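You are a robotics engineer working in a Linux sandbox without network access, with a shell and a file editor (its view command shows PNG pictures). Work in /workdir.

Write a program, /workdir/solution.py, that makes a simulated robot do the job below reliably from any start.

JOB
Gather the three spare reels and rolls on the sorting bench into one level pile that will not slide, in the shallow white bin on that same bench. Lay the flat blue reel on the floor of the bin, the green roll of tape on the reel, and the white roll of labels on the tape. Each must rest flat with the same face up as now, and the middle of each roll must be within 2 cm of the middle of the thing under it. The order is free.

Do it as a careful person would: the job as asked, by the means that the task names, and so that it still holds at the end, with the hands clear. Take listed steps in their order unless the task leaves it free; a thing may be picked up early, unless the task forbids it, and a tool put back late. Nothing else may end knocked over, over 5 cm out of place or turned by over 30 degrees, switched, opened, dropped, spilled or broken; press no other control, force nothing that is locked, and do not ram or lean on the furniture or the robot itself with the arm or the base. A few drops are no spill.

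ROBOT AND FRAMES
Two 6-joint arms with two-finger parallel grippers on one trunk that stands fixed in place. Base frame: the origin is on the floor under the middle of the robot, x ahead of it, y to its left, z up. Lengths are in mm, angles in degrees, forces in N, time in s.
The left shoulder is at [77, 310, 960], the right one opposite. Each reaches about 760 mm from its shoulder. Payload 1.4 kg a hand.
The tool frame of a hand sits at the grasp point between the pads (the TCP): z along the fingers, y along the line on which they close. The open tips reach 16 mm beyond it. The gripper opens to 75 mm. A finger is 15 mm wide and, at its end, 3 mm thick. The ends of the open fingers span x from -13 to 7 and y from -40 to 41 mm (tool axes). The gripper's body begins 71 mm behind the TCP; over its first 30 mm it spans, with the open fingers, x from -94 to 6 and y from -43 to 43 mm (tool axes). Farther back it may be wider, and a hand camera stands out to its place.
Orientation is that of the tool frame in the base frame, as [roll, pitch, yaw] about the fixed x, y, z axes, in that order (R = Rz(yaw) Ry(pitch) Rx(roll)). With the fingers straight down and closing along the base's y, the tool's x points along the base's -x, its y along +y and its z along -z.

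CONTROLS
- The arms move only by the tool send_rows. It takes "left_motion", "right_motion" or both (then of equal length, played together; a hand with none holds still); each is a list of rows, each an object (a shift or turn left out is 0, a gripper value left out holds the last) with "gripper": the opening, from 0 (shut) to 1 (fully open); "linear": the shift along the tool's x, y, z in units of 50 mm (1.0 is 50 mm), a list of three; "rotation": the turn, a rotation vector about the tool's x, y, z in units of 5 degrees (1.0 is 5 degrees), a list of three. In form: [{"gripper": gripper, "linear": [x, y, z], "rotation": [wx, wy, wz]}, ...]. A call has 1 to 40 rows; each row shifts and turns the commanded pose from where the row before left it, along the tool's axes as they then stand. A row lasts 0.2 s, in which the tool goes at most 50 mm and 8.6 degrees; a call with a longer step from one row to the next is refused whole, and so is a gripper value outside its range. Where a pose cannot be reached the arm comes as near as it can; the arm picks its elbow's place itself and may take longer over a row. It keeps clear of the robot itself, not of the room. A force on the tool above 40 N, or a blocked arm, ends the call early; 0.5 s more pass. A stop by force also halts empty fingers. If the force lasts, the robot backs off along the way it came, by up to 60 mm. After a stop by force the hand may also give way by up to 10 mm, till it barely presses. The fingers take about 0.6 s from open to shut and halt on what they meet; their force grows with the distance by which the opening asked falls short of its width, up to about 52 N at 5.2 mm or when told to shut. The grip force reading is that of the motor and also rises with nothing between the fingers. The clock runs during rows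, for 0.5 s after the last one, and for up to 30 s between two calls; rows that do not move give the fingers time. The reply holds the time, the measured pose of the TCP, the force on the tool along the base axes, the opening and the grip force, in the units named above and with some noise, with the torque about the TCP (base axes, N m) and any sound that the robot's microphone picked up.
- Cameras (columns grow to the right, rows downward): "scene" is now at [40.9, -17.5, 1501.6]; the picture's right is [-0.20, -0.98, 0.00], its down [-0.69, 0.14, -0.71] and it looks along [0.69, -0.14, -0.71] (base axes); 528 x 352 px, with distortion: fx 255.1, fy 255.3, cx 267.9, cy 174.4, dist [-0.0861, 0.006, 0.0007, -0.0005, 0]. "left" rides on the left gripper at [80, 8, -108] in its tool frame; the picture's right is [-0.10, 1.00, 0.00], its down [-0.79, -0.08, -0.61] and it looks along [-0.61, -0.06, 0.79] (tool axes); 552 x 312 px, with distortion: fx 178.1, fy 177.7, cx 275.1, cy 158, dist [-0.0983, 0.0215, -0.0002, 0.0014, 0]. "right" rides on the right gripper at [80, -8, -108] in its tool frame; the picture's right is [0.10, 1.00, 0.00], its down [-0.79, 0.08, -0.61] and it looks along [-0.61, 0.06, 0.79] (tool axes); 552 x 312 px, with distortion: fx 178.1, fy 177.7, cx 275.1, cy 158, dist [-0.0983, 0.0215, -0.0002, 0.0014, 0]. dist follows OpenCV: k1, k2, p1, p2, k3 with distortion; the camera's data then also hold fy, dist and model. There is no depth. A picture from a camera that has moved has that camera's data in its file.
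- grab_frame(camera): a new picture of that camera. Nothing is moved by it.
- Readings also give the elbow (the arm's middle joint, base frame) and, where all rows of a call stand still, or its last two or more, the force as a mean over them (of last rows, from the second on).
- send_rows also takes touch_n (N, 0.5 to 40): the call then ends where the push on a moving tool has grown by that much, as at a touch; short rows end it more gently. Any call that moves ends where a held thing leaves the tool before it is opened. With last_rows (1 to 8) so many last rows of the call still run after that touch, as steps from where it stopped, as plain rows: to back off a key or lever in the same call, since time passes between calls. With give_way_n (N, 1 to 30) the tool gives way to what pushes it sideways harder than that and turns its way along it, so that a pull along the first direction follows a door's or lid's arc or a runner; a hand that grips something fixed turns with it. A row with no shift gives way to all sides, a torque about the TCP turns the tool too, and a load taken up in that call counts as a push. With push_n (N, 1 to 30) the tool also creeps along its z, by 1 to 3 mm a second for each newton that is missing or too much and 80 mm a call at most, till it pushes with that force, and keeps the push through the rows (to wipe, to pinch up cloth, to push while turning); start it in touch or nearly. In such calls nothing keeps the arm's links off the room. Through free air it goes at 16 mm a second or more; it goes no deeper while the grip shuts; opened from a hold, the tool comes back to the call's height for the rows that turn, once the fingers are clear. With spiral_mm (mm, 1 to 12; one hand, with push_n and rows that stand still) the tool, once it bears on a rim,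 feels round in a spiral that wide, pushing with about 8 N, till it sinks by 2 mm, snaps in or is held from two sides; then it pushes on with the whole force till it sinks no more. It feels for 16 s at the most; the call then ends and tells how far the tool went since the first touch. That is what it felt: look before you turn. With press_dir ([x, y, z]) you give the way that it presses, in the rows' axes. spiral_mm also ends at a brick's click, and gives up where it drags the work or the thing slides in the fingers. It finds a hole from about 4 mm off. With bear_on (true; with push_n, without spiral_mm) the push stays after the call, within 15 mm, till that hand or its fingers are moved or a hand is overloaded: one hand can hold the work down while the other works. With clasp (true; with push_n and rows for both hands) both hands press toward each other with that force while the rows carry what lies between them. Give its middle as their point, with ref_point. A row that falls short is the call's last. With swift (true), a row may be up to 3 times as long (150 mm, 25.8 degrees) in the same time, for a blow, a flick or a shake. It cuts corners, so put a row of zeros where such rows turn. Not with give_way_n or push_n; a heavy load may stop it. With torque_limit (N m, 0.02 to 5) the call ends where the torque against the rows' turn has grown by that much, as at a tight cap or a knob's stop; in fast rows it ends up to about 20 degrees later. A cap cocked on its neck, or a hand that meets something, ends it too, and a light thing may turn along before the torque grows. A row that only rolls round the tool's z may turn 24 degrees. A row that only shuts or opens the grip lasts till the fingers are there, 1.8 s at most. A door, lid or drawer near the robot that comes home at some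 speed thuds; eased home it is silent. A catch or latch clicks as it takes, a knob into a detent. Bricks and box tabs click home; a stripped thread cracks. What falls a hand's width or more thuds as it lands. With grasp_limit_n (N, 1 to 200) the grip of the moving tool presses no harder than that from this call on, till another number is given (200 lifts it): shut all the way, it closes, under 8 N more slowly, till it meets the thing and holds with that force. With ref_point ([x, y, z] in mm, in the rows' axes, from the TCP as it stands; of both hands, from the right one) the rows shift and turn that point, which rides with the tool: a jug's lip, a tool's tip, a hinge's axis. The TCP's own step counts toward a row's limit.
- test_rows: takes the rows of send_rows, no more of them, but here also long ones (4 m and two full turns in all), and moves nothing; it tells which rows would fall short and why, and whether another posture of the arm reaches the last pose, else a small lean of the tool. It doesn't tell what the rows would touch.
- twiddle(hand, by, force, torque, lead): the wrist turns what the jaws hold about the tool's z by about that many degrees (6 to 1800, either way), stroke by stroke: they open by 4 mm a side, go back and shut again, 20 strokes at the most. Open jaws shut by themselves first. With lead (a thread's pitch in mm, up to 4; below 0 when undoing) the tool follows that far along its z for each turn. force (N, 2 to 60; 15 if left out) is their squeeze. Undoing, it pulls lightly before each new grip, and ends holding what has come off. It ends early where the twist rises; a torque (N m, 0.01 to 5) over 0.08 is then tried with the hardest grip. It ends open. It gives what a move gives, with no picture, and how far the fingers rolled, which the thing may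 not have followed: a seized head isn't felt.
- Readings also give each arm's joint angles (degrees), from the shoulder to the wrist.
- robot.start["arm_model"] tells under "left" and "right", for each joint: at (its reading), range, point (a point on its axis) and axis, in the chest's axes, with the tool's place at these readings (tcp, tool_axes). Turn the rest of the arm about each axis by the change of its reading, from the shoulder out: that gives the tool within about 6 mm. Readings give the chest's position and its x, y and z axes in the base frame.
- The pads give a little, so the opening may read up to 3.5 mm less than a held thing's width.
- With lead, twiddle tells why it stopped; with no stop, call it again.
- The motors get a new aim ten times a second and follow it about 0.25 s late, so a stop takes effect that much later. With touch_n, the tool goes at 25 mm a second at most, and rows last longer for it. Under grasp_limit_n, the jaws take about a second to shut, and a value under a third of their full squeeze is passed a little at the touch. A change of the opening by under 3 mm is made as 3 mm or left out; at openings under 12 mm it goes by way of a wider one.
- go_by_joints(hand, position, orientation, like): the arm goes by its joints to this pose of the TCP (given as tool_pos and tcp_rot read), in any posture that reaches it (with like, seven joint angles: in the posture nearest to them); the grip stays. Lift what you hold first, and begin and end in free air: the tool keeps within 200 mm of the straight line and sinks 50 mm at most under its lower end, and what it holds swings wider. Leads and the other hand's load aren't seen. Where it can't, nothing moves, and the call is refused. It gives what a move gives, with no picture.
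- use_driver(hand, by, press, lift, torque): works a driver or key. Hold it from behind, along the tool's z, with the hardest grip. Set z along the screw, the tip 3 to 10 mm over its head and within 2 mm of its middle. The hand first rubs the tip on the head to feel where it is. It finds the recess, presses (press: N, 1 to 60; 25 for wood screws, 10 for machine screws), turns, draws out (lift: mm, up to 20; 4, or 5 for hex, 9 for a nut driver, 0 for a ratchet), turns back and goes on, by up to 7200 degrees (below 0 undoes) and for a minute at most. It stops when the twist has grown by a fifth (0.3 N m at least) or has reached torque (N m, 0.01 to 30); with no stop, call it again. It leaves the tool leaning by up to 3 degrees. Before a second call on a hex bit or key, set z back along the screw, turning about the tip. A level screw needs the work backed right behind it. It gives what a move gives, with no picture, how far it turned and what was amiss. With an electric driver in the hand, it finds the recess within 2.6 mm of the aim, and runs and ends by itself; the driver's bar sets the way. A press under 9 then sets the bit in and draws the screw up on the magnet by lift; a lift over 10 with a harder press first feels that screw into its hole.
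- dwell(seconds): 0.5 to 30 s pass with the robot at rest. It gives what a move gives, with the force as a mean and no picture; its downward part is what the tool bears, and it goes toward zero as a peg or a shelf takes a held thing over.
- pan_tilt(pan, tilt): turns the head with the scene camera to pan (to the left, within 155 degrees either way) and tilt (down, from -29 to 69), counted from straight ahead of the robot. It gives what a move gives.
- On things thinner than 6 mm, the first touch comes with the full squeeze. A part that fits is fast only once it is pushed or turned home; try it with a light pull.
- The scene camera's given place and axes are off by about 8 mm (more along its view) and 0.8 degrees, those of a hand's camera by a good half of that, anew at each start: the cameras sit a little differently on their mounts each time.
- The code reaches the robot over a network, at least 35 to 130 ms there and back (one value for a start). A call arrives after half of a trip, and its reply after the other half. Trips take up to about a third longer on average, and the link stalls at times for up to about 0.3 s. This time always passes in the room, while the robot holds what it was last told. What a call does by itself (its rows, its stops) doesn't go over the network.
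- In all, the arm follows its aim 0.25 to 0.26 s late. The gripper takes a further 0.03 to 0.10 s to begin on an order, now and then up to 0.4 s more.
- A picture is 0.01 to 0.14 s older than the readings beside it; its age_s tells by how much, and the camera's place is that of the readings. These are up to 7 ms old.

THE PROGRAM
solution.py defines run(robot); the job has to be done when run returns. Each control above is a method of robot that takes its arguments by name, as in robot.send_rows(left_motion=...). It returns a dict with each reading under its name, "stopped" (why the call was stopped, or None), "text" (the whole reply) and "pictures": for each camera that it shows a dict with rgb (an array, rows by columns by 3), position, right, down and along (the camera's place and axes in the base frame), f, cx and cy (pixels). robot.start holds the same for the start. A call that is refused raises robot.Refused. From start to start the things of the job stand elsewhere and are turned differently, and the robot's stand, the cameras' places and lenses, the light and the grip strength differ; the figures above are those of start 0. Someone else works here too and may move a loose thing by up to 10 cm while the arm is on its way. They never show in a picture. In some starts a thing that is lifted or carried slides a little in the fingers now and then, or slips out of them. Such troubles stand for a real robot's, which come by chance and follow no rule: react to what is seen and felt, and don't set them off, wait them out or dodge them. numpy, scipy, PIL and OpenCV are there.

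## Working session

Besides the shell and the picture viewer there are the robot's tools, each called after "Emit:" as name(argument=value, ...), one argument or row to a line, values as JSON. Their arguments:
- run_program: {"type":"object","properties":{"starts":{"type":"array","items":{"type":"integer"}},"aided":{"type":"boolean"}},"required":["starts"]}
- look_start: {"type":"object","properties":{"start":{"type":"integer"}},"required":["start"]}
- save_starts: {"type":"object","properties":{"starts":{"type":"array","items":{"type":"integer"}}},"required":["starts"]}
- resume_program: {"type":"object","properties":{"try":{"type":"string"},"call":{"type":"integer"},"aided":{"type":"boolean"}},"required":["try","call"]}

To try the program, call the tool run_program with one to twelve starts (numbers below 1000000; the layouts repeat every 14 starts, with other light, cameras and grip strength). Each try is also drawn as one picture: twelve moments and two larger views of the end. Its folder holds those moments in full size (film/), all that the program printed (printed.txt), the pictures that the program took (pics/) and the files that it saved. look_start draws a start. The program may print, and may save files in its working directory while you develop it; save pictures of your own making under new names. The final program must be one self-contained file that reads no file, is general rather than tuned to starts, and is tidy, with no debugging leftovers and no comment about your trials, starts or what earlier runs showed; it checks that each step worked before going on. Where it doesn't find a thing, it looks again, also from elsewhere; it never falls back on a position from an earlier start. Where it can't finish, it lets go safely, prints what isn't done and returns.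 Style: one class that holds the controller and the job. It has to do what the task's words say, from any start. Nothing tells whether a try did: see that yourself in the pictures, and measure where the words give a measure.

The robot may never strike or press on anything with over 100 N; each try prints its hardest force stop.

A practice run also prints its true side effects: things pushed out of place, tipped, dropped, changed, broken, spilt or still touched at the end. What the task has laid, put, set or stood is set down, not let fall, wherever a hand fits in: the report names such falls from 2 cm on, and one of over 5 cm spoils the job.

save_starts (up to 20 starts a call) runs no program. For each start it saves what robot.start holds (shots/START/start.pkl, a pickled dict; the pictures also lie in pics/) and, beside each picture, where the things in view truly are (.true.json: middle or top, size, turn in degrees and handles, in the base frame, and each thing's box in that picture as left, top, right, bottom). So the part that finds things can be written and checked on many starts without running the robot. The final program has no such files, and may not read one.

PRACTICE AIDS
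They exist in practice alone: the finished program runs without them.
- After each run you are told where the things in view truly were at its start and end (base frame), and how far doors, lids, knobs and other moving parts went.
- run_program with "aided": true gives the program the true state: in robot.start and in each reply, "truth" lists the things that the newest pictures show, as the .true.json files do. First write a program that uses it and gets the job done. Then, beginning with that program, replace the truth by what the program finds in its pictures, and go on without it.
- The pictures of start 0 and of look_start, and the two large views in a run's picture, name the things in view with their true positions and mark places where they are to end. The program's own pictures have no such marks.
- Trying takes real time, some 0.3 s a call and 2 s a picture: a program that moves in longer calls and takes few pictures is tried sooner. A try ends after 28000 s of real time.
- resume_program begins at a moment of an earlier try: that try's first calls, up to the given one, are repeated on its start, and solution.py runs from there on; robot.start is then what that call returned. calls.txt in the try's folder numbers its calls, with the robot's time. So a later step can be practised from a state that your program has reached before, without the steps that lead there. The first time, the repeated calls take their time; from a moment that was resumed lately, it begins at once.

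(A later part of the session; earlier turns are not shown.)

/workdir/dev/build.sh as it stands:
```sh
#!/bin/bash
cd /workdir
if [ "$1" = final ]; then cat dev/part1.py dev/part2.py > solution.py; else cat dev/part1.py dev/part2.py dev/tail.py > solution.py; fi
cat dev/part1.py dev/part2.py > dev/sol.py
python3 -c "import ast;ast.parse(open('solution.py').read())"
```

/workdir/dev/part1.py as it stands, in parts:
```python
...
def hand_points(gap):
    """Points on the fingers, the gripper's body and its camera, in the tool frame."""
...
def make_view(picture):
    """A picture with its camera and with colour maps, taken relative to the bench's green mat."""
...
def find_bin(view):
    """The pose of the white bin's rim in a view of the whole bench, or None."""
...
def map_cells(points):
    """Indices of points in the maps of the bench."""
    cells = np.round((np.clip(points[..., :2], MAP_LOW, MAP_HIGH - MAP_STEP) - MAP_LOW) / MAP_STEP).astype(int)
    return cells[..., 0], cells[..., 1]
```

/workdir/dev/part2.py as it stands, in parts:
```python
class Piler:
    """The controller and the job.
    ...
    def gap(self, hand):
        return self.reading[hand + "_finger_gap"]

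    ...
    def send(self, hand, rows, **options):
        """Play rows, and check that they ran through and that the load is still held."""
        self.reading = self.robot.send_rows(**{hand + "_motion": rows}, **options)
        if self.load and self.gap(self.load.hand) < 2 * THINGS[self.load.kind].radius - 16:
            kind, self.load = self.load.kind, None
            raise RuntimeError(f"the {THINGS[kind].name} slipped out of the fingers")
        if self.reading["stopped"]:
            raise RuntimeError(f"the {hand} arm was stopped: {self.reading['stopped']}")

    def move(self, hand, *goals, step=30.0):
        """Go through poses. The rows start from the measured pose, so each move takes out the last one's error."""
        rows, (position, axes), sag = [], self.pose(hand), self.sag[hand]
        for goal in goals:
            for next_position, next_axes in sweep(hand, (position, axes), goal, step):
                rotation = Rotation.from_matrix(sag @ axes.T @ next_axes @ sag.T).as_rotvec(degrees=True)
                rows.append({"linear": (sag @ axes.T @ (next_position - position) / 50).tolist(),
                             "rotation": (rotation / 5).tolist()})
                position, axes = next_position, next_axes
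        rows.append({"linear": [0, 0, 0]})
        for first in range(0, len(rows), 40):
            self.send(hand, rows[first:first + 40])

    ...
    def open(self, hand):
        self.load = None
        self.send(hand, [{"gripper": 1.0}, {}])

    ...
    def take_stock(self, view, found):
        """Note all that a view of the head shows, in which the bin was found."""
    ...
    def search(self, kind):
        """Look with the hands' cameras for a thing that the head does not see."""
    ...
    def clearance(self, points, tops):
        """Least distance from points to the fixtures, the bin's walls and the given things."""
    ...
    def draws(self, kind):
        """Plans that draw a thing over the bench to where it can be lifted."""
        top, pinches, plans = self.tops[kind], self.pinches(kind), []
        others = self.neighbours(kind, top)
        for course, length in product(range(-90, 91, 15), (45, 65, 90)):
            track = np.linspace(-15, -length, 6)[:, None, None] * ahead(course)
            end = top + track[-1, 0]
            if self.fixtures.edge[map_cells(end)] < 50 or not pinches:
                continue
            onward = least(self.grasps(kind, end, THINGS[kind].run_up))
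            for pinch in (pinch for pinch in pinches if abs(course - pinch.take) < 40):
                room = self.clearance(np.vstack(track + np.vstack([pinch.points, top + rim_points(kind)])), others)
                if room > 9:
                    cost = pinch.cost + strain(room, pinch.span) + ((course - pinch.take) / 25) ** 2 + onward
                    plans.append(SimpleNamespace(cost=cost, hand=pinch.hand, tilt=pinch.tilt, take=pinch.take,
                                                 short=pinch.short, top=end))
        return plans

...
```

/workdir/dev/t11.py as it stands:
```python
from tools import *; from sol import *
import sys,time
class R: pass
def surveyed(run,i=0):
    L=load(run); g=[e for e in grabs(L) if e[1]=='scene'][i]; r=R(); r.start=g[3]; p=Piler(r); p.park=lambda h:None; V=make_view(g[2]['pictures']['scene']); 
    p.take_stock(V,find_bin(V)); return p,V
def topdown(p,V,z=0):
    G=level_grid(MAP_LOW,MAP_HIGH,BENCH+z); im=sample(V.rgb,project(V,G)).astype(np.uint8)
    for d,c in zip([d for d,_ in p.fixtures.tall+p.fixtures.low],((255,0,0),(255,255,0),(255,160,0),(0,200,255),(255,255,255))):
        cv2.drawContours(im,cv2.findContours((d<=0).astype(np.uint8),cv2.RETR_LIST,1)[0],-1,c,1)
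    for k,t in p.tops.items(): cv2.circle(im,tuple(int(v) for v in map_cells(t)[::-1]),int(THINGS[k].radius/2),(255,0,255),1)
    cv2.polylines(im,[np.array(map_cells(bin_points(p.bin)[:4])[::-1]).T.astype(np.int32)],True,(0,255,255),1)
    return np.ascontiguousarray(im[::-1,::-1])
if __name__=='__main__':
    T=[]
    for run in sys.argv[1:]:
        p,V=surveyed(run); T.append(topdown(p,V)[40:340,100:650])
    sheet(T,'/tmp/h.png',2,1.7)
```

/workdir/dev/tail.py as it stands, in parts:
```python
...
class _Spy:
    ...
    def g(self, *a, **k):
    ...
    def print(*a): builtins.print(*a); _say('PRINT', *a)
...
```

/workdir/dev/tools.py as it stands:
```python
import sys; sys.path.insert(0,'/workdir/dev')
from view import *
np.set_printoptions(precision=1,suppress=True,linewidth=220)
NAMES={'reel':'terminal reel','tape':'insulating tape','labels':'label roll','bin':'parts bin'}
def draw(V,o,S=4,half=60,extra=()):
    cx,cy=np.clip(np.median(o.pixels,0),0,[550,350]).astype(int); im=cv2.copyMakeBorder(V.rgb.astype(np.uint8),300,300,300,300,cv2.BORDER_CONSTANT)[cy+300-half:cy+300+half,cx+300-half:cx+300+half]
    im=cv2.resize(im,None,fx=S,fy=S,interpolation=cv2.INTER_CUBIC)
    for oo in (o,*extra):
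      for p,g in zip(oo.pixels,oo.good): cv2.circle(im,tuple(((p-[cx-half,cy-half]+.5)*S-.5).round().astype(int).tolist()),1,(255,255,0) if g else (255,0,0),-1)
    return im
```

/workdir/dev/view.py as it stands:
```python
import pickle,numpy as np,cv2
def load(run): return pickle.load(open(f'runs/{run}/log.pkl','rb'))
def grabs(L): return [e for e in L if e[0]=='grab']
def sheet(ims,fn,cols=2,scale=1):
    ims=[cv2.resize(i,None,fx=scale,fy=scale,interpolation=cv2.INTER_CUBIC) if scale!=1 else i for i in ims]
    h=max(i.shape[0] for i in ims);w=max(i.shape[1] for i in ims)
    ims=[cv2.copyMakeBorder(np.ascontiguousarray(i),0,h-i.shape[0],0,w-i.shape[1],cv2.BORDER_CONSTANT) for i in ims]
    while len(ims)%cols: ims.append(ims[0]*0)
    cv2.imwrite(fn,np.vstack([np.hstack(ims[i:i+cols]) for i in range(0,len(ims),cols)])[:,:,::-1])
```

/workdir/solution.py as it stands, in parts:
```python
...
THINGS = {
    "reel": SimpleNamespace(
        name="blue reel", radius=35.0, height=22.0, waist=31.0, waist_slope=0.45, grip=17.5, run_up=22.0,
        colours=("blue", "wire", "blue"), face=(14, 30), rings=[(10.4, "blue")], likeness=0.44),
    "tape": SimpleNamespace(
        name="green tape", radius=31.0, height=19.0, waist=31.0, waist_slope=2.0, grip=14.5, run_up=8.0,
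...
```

```bash
cd /workdir; f=runs/023_start1033/trace.txt; n=$(grep -n "#92 PIC" $f | head -1 | cut -d: -f1); sed -n "$n,\$p" $f | grep -E "rows|PRINT|^carry|^draw|^survey" | cut -c1-170 | head -40; python3 - <<'E'
import sys; sys.path.insert(0,'dev')
from tools import *
import glob,pickle
# true carton pose in this layout, from any aided run or shot
import json
for f in glob.glob('shots/*/pics/*scene*.true.json')+glob.glob('shots/*/*scene*.true.json'):
    s=int(f.split('/')[1])
    if s%14==11:
        d=json.load(open(f)); d=d if isinstance(d,list) else d.get('things',d)
        for t in d:
            if 'carton' in t['name'] or 'tote' in t['name']: print(s,t)
        break
E
cat > dev/t36.py <<'E'
from t11 import *
run=sys.argv[1]; L=load(run); G=[e for e in grabs(L) if e[1]=='scene']
last=[g for g in G if g[5]<=int(sys.argv[2])][-1]; call=int(sys.argv[3])
r=R(); r.start=last[3]; p=Piler(r); V=make_view(last[2]['pictures']['scene']); p.take_stock(V,find_bin(V))
e=[e for e in L if e[0] not in ('fit','near')][call-1]; h='left' if 'left_motion' in e[1] else 'right'; rr=e[2]
axes=Rotation.from_euler('xyz',rr[h+'_tcp_rot'],degrees=True).as_matrix(); B=hand_points(75); P=np.array(rr[h+'_tool_pos'])+B@axes.T
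print('elbow',rr[h+'_elbow'],'q',rr[h+'_joint angles'])
d=np.array([p.clearance(q[None],{}) for q in P])
for i in d.argsort()[:6]: print(B[i],P[i],'%.0f'%d[i])
im=topdown(p,V,float(sys.argv[4]))[::-1,::-1].copy()
for q in P: cv2.circle(im,tuple(int(v) for v in map_cells(q)[::-1]),1,(0,0,255) if q[2]>955 else (0,255,0),-1)
sheet([np.ascontiguousarray(im[::-1,::-1])[30:300,380:680]],'/tmp/h.png',1,3)
E
python3 dev/t36.py 023_start1033 19 82 130; ls runs/023_start1033/film
```

```text
      #93 t139.0 r 3 rows -> [ 679.1 -339.   878.4] F [-3.7  0.3  1. ] gap 75.0 0.0 
      #95 t140.3 r 3 rows -> [ 686.  -339.1  874.3] F [-4.7 -0.6  4.7] gap 75.0 0.1 
      #96 t141.5 r 3 rows -> [ 690.9 -337.   873.1] F [-4.9 -0.5  5.8] gap 74.8 0.0 
      #97 t142.7 r 3 rows -> [ 691.  -336.9  871.8] F [-8.6 -1.3  7. ] gap 74.8 0.1 
      #98 t144.0 r 3 rows -> [ 690.5 -336.7  871.1] F [-5.3 -0.4  8.9] gap 74.8 0.1 
      #99 t145.7 r 3 rows -> [ 695.7 -336.6  876.8] F [ 0.9 -0.3 -0.2] gap 75.0 0.0 stopped in row 3 (right hand): the arm was blocked (hand on something outside); the co
PRINT Trouble: the right arm was stopped: stopped in row 3 (right hand): the arm was blocked (hand on something outside); the commanded pose is now the measured one.
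      #100 t147.9 r 8 rows -> [ 694.4 -337.1  995.2] F [-0.4 -0.1 -1.5] gap 75.0 0.1 
      #101 t148.9 r 2 rows -> [ 695.  -336.7 1005.5] F [ 4.3 -0.6 -0.2] gap 75.0 0.0 
    #102 t153.9 r 22 rows -> [ 153.7 -554.8 1041.4] F [ 3.2 -4.1  3.9] gap 75.0 0.1 
survey
      #105 t161.3 r 21 rows -> [ 630.3 -315.2  984.5] F [ 0.3 -0.3  1.3] gap 75.0 0.2 
carry labels {cost=29.7 hand=right tilt=55 take=-18.8 short=0 put=27.5 top=[ 427.7 -117.5  909. ] last=True} [ 693.  -341.6  860.6]
      #107 t163.9 r 5 rows -> [ 675.8 -336.6  898.4] F [-9.1  1.1  0.6] gap 75.0 0.0 
      #109 t165.4 r 3 rows -> [ 677.9 -337.4  878.6] F [ 0.2 -0.1  1.9] gap 75.0 0.2 
      #111 t166.7 r 3 rows -> [ 681.8 -341.6  856. ] F [0.3 0.4 1.6] gap 75.0 0.0 
      #112 t167.7 r 2 rows -> [ 679.9 -340.   852.5] F [0.5 0.4 0.7] gap 75.0 0.0 
      #114 t168.8 r 2 rows -> [ 683.  -341.2  848.8] F [-8.1  1.1  0.6] gap 75.0 0.0 
      #115 t169.8 r 2 rows -> [ 684.7 -341.8  850.1] F [-6.9  1.   0.5] gap 75.0 0.0 
      #116 t170.8 r 2 rows -> [ 686.4 -342.1  852.5] F [-12.2   0.1   1.3] gap 75.0 0.0 
    #118 t172.7 r 2 rows -> [ 688.2 -341.7  854.5] F [-7.6  0.   0.3] gap 58.2 22.0 
      #119 t175.1 r 9 rows -> [ 678.6 -340.   983.3] F [-8.  -0.5 -5. ] gap 58.2 21.0 
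      #120 t176.3 r 3 rows -> [ 679.1 -341.4 1011.7] F [ 0.8 -0.4 -1.4] gap 58.2 21.2 
    #121 t180.7 r 19 rows -> [ 418.3 -116.3  986.9] F [1.6 0.7 1.4] gap 58.2 21.5 
    #123 t181.9 r 2 rows -> [ 432.2 -118.6  983.8] F [-4.2 -1.3 -2.7] gap 58.2 22.3 
        #124 t183.7 r 6 rows -> [ 439.6 -118.9  918.6] F [-0.4  1.6  0.5] gap 58.2 22.2 
        #125 t184.7 r 2 rows -> [ 436.3 -120.7  912.6] F [ 2.4  2.1 -0.2] gap 58.2 22.0 
      #126 t185.6 r 2 rows -> [ 435.7 -120.3  909.7] F [ 0.1 -0.1  1.6] gap 58.2 21.9 
      #127 t186.6 r 2 rows -> [ 436.  -120.2  903.6] F [-0.1 -0.1  0.1] gap 58.2 21.7 
      #128 t187.6 r 2 rows -> [ 436.4 -120.4  899.8] F [-0.7 -0.1  1.9] gap 58.2 21.5 
      #129 t188.6 r 2 rows -> [ 439.2 -119.   899. ] F [-0.7  0.3  2.2] gap 58.2 22.0 
    #130 t189.8 r 2 rows -> [ 439.4 -119.   898.9] F [-0.8  0.2  3. ] gap 75.0 0.0 
      #131 t191.0 r 3 rows -> [ 438.2 -119.5  924.9] F [ 1.2  0.7 -3. ] gap 75.0 0.0 
      #132 t192.0 r 2 rows -> [ 438.7 -119.2  931.7] F [-0.8 -0.5 -2.9] gap 75.0 0.0 
          #133 t193.0 r 2 rows -> [ 439.3 -119.7  941.3] F [-0.3  0.3 -1.9] gap 75.0 0.1 
        #134 t194.6 r 5 rows -> [ 388.4 -145.1 1017.9] F [-1.5 -0.2 -3.4] gap 75.0 0.1 
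    #136 t199.9 r 23 rows -> [ 151.3 -553.  1041. ] F [-1.4  3.6 -5. ] gap 75.0 0.1 
survey
PRINT The pile is in the white bin.
elbow [281.1, -301.0, 1131.1] q [-0.2, 49.5, 0.0, 74.2, 0.7, 104.7, 11.8]
[-49.9  56.5 -45. ] [ 697.2 -280.6  944.3] 0
[-14.4  50.5 -26. ] [ 692.3 -284.   904. ] 0
[-35.9  50.5 -26. ] [ 703.2 -288.3  922. ] 0
[-25.5  45.5 -12. ] [ 707.5 -294.5  905.5] 0
[ 7.  40.5 16. ] [ 711.8 -300.   862.9] 1
[ -9.2  45.5 -12. ] [ 699.3 -291.3  891.9] 2
00_0s.png
01_17s.png
02_35s.png
03_53s.png
04_70s.png
05_90s.png
06_101s.png
07_121s.png
08_138s.png
09_155s.png
10_182s.png
11_201s.png
```

View /tmp/h.png

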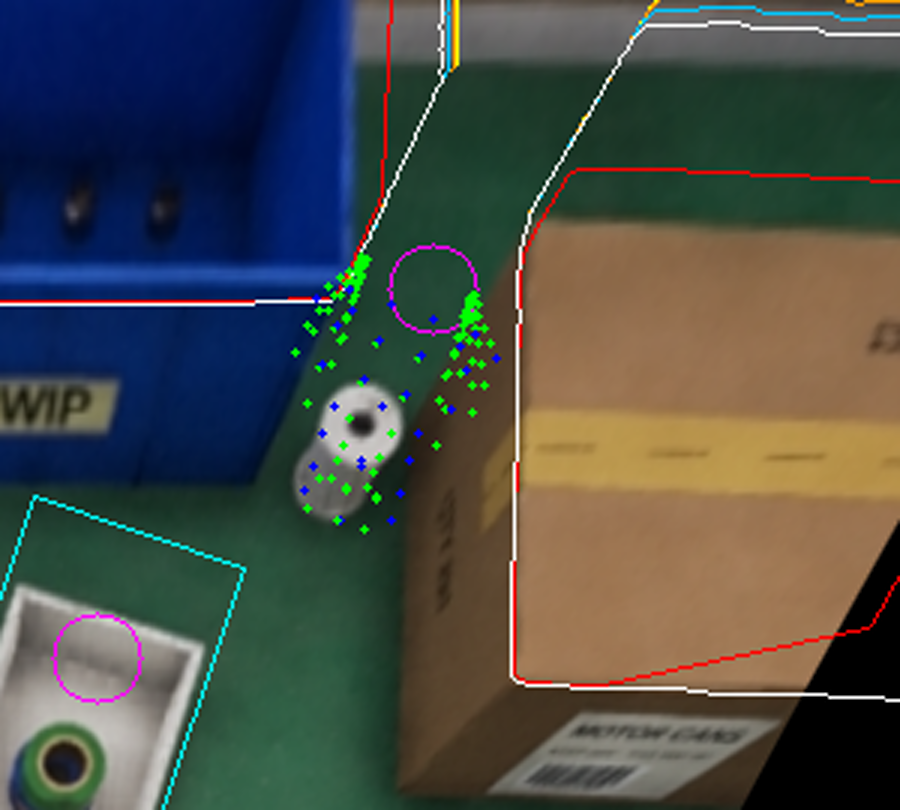

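```bash
cd /workdir; python3 - <<'E'
import sys; sys.path.insert(0,'dev')
from tools import *
L=load('023_start1033'); G={g[5]:g for g in grabs(L)}
ims=[G[i][2]['pictures'][G[i][1]]['rgb'] for i in (19,20,22)]
ims=[cv2.resize(np.asarray(i,np.uint8),(552,330)) for i in ims]+[cv2.resize(cv2.imread('runs/023_start1033/film/08_138s.png')[...,::-1].copy(),(552,330))]
sheet(ims,'/tmp/h2.png',2,1.4)
E
```

```text
(no output)
```

```bash
cd /workdir; cat > dev/t37.py <<'E'
import glob,re,numpy as np
out={}
for f in sorted(glob.glob('runs/0[12]*/trace.txt')):
    T=open(f).read().split('\n'); kind=None
    for i,l in enumerate(T):
        m=re.match(r'carry (\w+) \{.*?tilt=(\d+)',l)
        if m: kind,tilt=m[1],int(m[2])
        if l.strip().startswith('measure_load'):
            fits=[]
            for j,x in enumerate(T[i+1:i+5]):
                m=re.search(r'fit \w+ q([\d.]+) \[(.*?)\] moved \[(.*?)\] n \[(.*?)\]',x)
                if m: fits.append((float(m[1]),np.array(m[3].split(),float)-[0,0,5*j],np.array(m[4].split(),float)))
            if len(fits)==4:
                q,d,n=max(fits,key=lambda a:a[0]-np.linalg.norm(a[1])/150)
                out.setdefault(kind,[]).append((d[2],np.hypot(*d[:2]),q,tilt,f.split('/')[1]))
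for k,v in out.items():
    v.sort(); print(k,len(v),'dz:',' '.join('%.0f'%a[0] for a in v))
    print('   ',[(round(a[0]),round(a[1]),a[2],a[3],a[4]) for a in v[:7]])
E
python3 dev/t37.py; python3 - <<'E'
import sys; sys.path.insert(0,'/workdir/dev')
from tools import *
L=load('023_start1022'); G={g[5]:g for g in grabs(L)}
ims=[np.asarray(G[i][2]['pictures'][G[i][1]]['rgb'],np.uint8) for i in (45,49,56,57)]
sheet(ims,'/tmp/h.png',2,1.5)
E
```

```text
reel 67 dz: -5 -4 -4 -3 -2 -2 -2 -2 -2 -1 -1 -1 -1 -1 -1 -1 -1 -1 -1 -1 -1 -1 -1 -1 -1 -1 -1 -1 -1 -1 -1 -1 -0 -0 -0 -0 -0 -0 -0 -0 -0 -0 -0 -0 -0 -0 -0 -0 -0 -0 0 0 0 -0 0 0 0 0 0 0 0 0 0 1 1 1 3
    [(-5, 7, 0.65, 35, '016_start28'), (-4, 2, 0.71, 35, '016_start40'), (-4, 1, 0.85, 20, '016_start30'), (-3, 6, 0.73, 40, '012_start14'), (-2, 5, 0.64, 40, '014_start0'), (-2, 7, 0.68, 40, '015_start0'), (-2, 2, 0.58, 40, '016_start28')]
tape 52 dz: -9 -7 -6 -6 -6 -4 -4 -3 -1 -1 -1 -1 -1 -1 -0 -0 -0 -0 -0 -0 -0 -0 -0 -0 -0 -0 -0 -0 -0 -0 -0 -0 -0 -0 -0 0 0 0 0 -0 0 -0 -0 0 0 0 0 0 0 0 0 0
    [(-9, 1, 0.97, 15, '013_start24'), (-7, 1, 0.88, 25, '015_start5'), (-6, 1, 0.87, 35, '012_start29'), (-6, 1, 0.86, 35, '023_start1023'), (-6, 3, 0.55, 40, '015_start0'), (-4, 3, 0.51, 40, '014_start0'), (-4, 3, 0.7, 45, '012_start41')]
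labels 50 dz: -8 -4 -3 -2 -2 -2 -0 -0 0 0 -0 0 0 0 0 0 0 0 0 0 0 0 0 0 0 0 0 0 0 0 0 0 0 1 1 1 1 1 1 1 1 1 1 1 1 1 1 1 1 1
    [(-8, 2, 0.81, 30, '012_start29'), (-4, 2, 0.74, 45, '015_start0'), (-3, 2, 0.81, 40, '014_start2'), (-2, 1, 0.73, 30, '014_start2'), (-2, 1, 0.79, 15, '015_start5'), (-2, 2, 0.72, 20, '015_start6'), (0, 0, 0.81, 30, '013_start20')]
```

View /tmp/h.png

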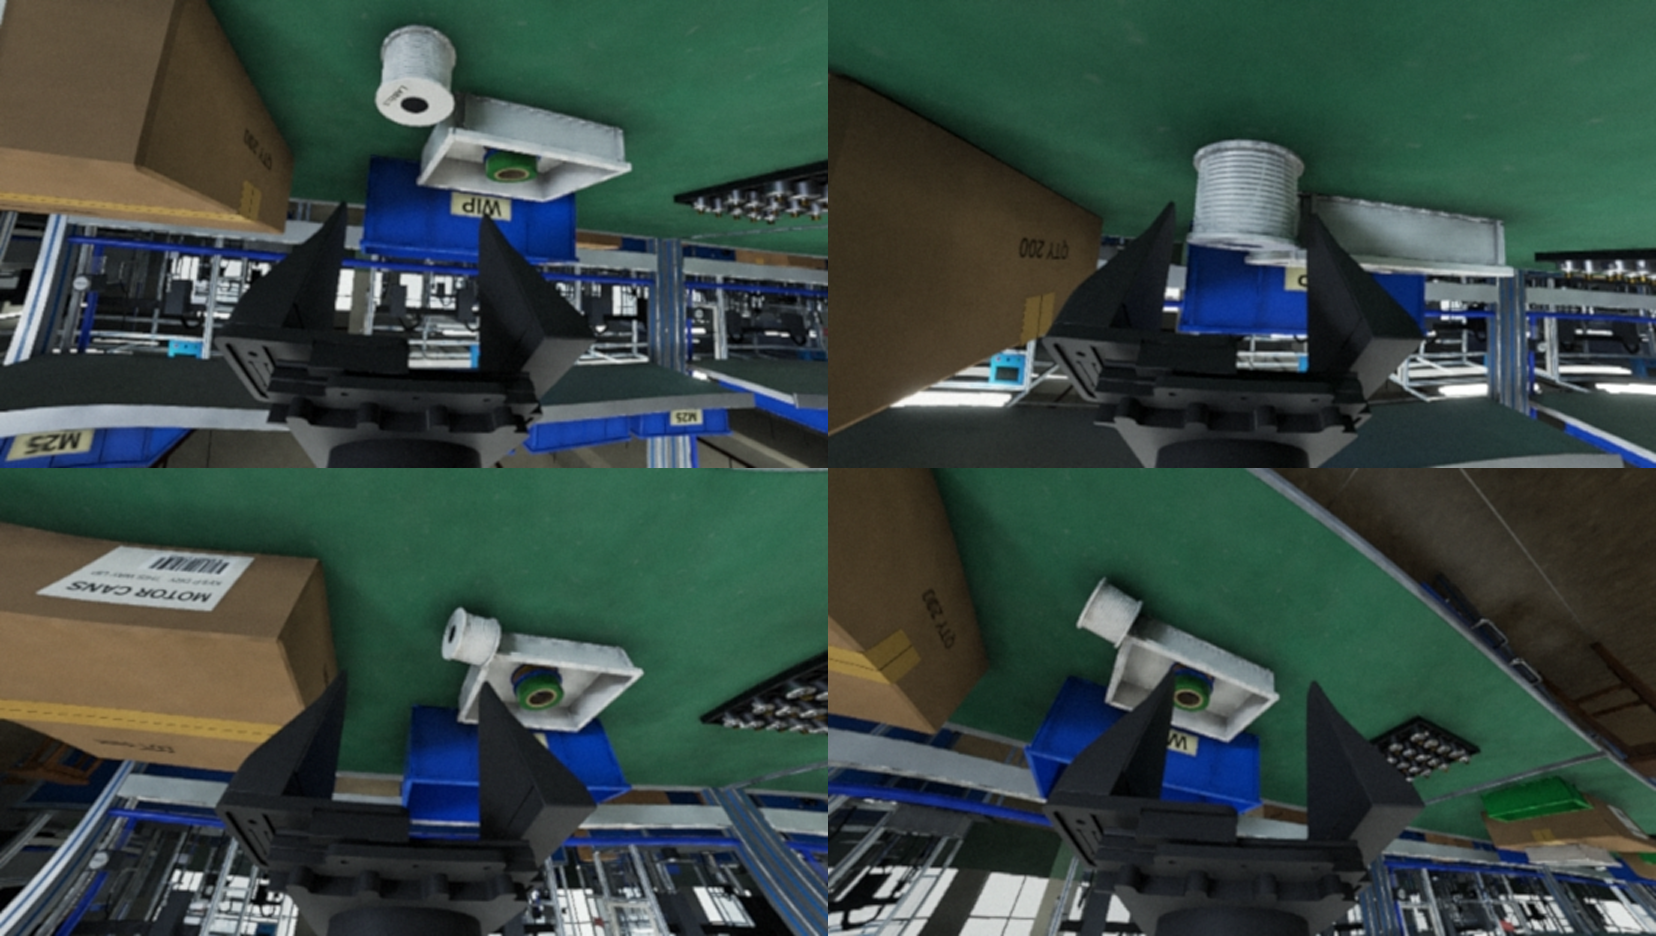

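```bash
cd /workdir; python3 - <<'E'
s=open('dev/part2.py').read()
old=s[s.index("        if self.load and self.gap(self.load.hand) < 2"):s.index("    def move(self")]
new='''        stop, load = self.reading["stopped"] or "", self.load
        if load and ("left the tool" in stop or self.gap(load.hand) < 2 * THINGS[load.kind].radius - 16):
            self.load = None
            raise RuntimeError(f"the {THINGS[load.kind].name} slipped out of the fingers")
        if stop:
            raise RuntimeError(f"the {hand} arm was stopped: {stop}")

'''
s=s.replace(old,new).replace("< 50 or not pinches:","< 50:")
open('dev/part2.py','w').write(s)
E
dev/build.sh final; cp solution.py dev/final_v8.py; wc -l solution.py; awk 'length>120{print FILENAME": "FNR": "length}' solution.py; grep -nE "open\(|pickle|truth|TODO|debug|start [0-9]|run [0-9]" solution.py; python3 -m pyflakes solution.py 2>&1 | head; python3 - <<'E'
import ast,re
src=open('/workdir/solution.py').read(); t=ast.parse(src)
names=[n.name for n in ast.walk(t) if isinstance(n,ast.FunctionDef)]+[x.id for n in t.body if isinstance(n,ast.Assign) for tt in n.targets for x in ast.walk(tt) if isinstance(x,ast.Name)]
print('unused:',[n for n in names if len(re.findall(r'\b'+n+r'\b',src))<2])
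E
sed -n 1,52p solution.py; sed -n '/def send/,/def move/p;/def clearance/,/def neighbours/p;/^def map_fixtures/,/^def map_cells/p' solution.py
```

```text
1087 solution.py
626:    def open(self, hand):
994:        self.open(hand)
1035:                self.open(hand)
python3.13: No module named pyflakes
unused: ['run', '__init__']
"""Pile the blue reel, the green tape and the white label roll in the white bin.

The head camera maps the bench. Every grasp and every set-down is then steered by the
hand's own camera, which is first calibrated on the fingers that it sees.
Lengths are in mm, angles in degrees.
"""
from functools import partial
from itertools import product
from types import SimpleNamespace

import cv2
import numpy as np
from scipy.spatial.transform import Rotation

UP = np.array([0.0, 0.0, 1.0])
BENCH = 820.0
TALL = 135.0  # the height of the boxes on the bench
LAYERS = (0.0, 20.0, 28.0, 36.0, 45.0)  # the heights between which the lower fixtures are mapped
BLUR = 3.0  # how much of a dark thing's border looks like mat to the head
MAP_LOW, MAP_HIGH, MAP_STEP = np.array([200.0, -700.0]), np.array([950.0, 700.0]), 2.0

# waist: the radius at half height, whose edges show in views flatter than waist_slope.
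# grip: how far below the top the fingertips reach. run_up: how far short of the thing the fingers come down.
# colours: of the top, the waist and the foot. face: the radii between which the top has its colour.
# rings: inner edges of coloured rings on the top. likeness: the least quality of a fit from afar.
THINGS = {
    "reel": SimpleNamespace(
        name="blue reel", radius=35.0, height=22.0, waist=31.0, waist_slope=0.45, grip=17.5, run_up=22.0,
        colours=("blue", "wire", "blue"), face=(14, 30), rings=[(10.4, "blue")], likeness=0.44),
    "tape": SimpleNamespace(
        name="green tape", radius=31.0, height=19.0, waist=31.0, waist_slope=2.0, grip=14.5, run_up=8.0,
        colours=("lime", "lime", "green"), face=(23, 28), rings=[(20.5, "lime"), (16.6, "cream")], likeness=0.25),
    "labels": SimpleNamespace(
        name="white label roll", radius=30.0, height=45.0, waist=26.0, waist_slope=2.0, grip=21.0, run_up=8.0,
        colours=("white", "white", "white"), face=(14, 26), rings=[(10.4, "white")], likeness=0.65),
}
ORDER = ("reel", "tape", "labels")
BIN = SimpleNamespace(half=np.array([103.5, 73.5]), height=50.0, lip=4.5, wall=7.0, floor=3.0)

ARM_AXIS = {"left": np.array([60.0, 300.0]), "right": np.array([60.0, -300.0])}
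SIDE = {"left": 1.0, "right": -1.0}
OTHER = {"left": "right", "right": "left"}
OPENING = 75.0
SQUEEZE = 25.0
PINCH, TIP, CAMERA_EDGE = np.array([[0.0, 0.0, 12.0], [7.0, 0.0, 16.0], [90.0, 0.0, -100.0]])  # in the tool frame
EASY_STRETCH, FULL_STRETCH = 496.0, 506.0  # from the shoulder to the wrist
CREEP = 3.0  # how far the soft arm slides outward as it sets a thing down
TILTS = range(15, 56, 5)  # of the fingers, from straight down
SWINGS = sorted(range(-105, 106, 15), key=abs)  # of the hand's heading, from the arm's own

HEAD_SPREAD, HAND_SPREAD = [10, 10, 1, 0.5, 0.5, 0.1], [15, 15, 12, 5, 5, 0.1]  # see fit_outline
MOST_ROUNDS, MOST_MOVES = 12, 8  # surveys in all, and moves after each
def map_fixtures(view):
    """Distance maps of the bench's edge and of the tall and low things on it, but for what the view hides.

    A low thing ends, at the latest, at the height where the mat shows behind it.
    """
    def seen(image, height):
        return sample(image, project(view, level_grid(MAP_LOW, MAP_HIGH, BENCH + height))) > 0.5

    def tidy(mask, size):
        return cv2.morphologyEx(mask.astype(np.uint8), cv2.MORPH_OPEN, np.ones((size, size), np.uint8))

    def distance_to(mask):
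        return cv2.distanceTransform((mask == 0).astype(np.uint8), cv2.DIST_L2, 5) * MAP_STEP

    def filled(mask):
        for contour in cv2.findContours(mask, cv2.RETR_EXTERNAL, cv2.CHAIN_APPROX_SIMPLE)[0]:
            cv2.fillConvexPoly(mask, cv2.convexHull(contour), 1)
        return mask

    mat = tidy(seen(view.maps["mat"], 0), 15)
    bench = cv2.fillConvexPoly(np.zeros_like(mat), cv2.convexHull(cv2.findNonZero(mat)), 1)
    covered = 1 - view.maps["mat"]
    boxes = np.maximum(view.maps["blue"], view.maps["brown"])
    boxes = cv2.morphologyEx(boxes, cv2.MORPH_CLOSE, np.ones((9, 9), np.uint8))
    tall = filled(tidy(bench & seen(covered * view.shown, 0) & seen(boxes, 50) & seen(boxes, 100), 9))
    low = tidy(bench & seen(covered * view.shown, 0) & seen(covered * view.shown, 15), 7)
    layers = [(distance_to(low & seen(covered, foot)) - BLUR, top) for foot, top in zip(LAYERS, LAYERS[1:])]
    return SimpleNamespace(edge=distance_to(bench == 0), tall=[(distance_to(tall), TALL)], low=layers)


def map_cells(points):
    def send(self, hand, rows, **options):
        """Play rows, and check that they ran through and that the load is still held."""
        self.reading = self.robot.send_rows(**{hand + "_motion": rows}, **options)
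        stop, load = self.reading["stopped"] or "", self.load
        if load and ("left the tool" in stop or self.gap(load.hand) < 2 * THINGS[load.kind].radius - 16):
            self.load = None
            raise RuntimeError(f"the {THINGS[load.kind].name} slipped out of the fingers")
        if stop:
            raise RuntimeError(f"the {hand} arm was stopped: {stop}")

    def move(self, hand, *goals, step=30.0):
    def clearance(self, points, tops):
        """Least distance from points to the fixtures, the bin's walls and the given things."""
        cells = map_cells(points)
        solids = [(distance[cells], BENCH + height) for distance, height in self.fixtures.tall + self.fixtures.low]
        solids += [(np.abs(beyond_rim(self.bin, points) + BIN.wall / 2) - BIN.wall / 2, BENCH + BIN.height)]
        solids += [(apart(points, top) - THINGS[kind].radius, top[2]) for kind, top in tops.items()]
        return min(np.hypot(np.maximum(beside, 0), np.maximum(points[:, 2] - height, 0)).min()
                   for beside, height in solids)

    def neighbours(self, kind, top):
```

```bash
cd /workdir; grep -h "rows ->.*left the tool" runs/*/trace.txt | sed -E 's/.*(gap [0-9.]+ [0-9.]+).*/\1/' | tr '\n' ';'; echo; sed -i 's/def open(self, hand)/def release(self, hand)/; s/self\.open(hand)/self.release(hand)/' dev/part2.py; dev/build.sh final; cp solution.py dev/final_v8.py; grep -n "release\|open(" solution.py; python3 -c "import solution; print('imports ok')"; rm -rf __pycache__
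```

```text
gap 24.6 0.0;gap 23.3 0.1;gap 49.3 0.0;gap 36.5 0.0;gap 20.9 0.1;gap 30.7 0.1;gap 36.2 0.0;gap 18.4 0.0;gap 45.0 0.1;gap 39.0 0.1;gap 49.5 0.2;gap 41.6 0.0;gap 31.8 0.0;gap 28.7 0.1;gap 27.0 0.0;gap 49.7 0.1;gap 33.8 0.0;gap 14.0 0.1;gap 51.0 0.0;gap 27.0 0.1;gap 40.6 0.1;gap 35.3 0.2;
626:    def release(self, hand):
994:        self.release(hand)
1035:                self.release(hand)
imports ok
```

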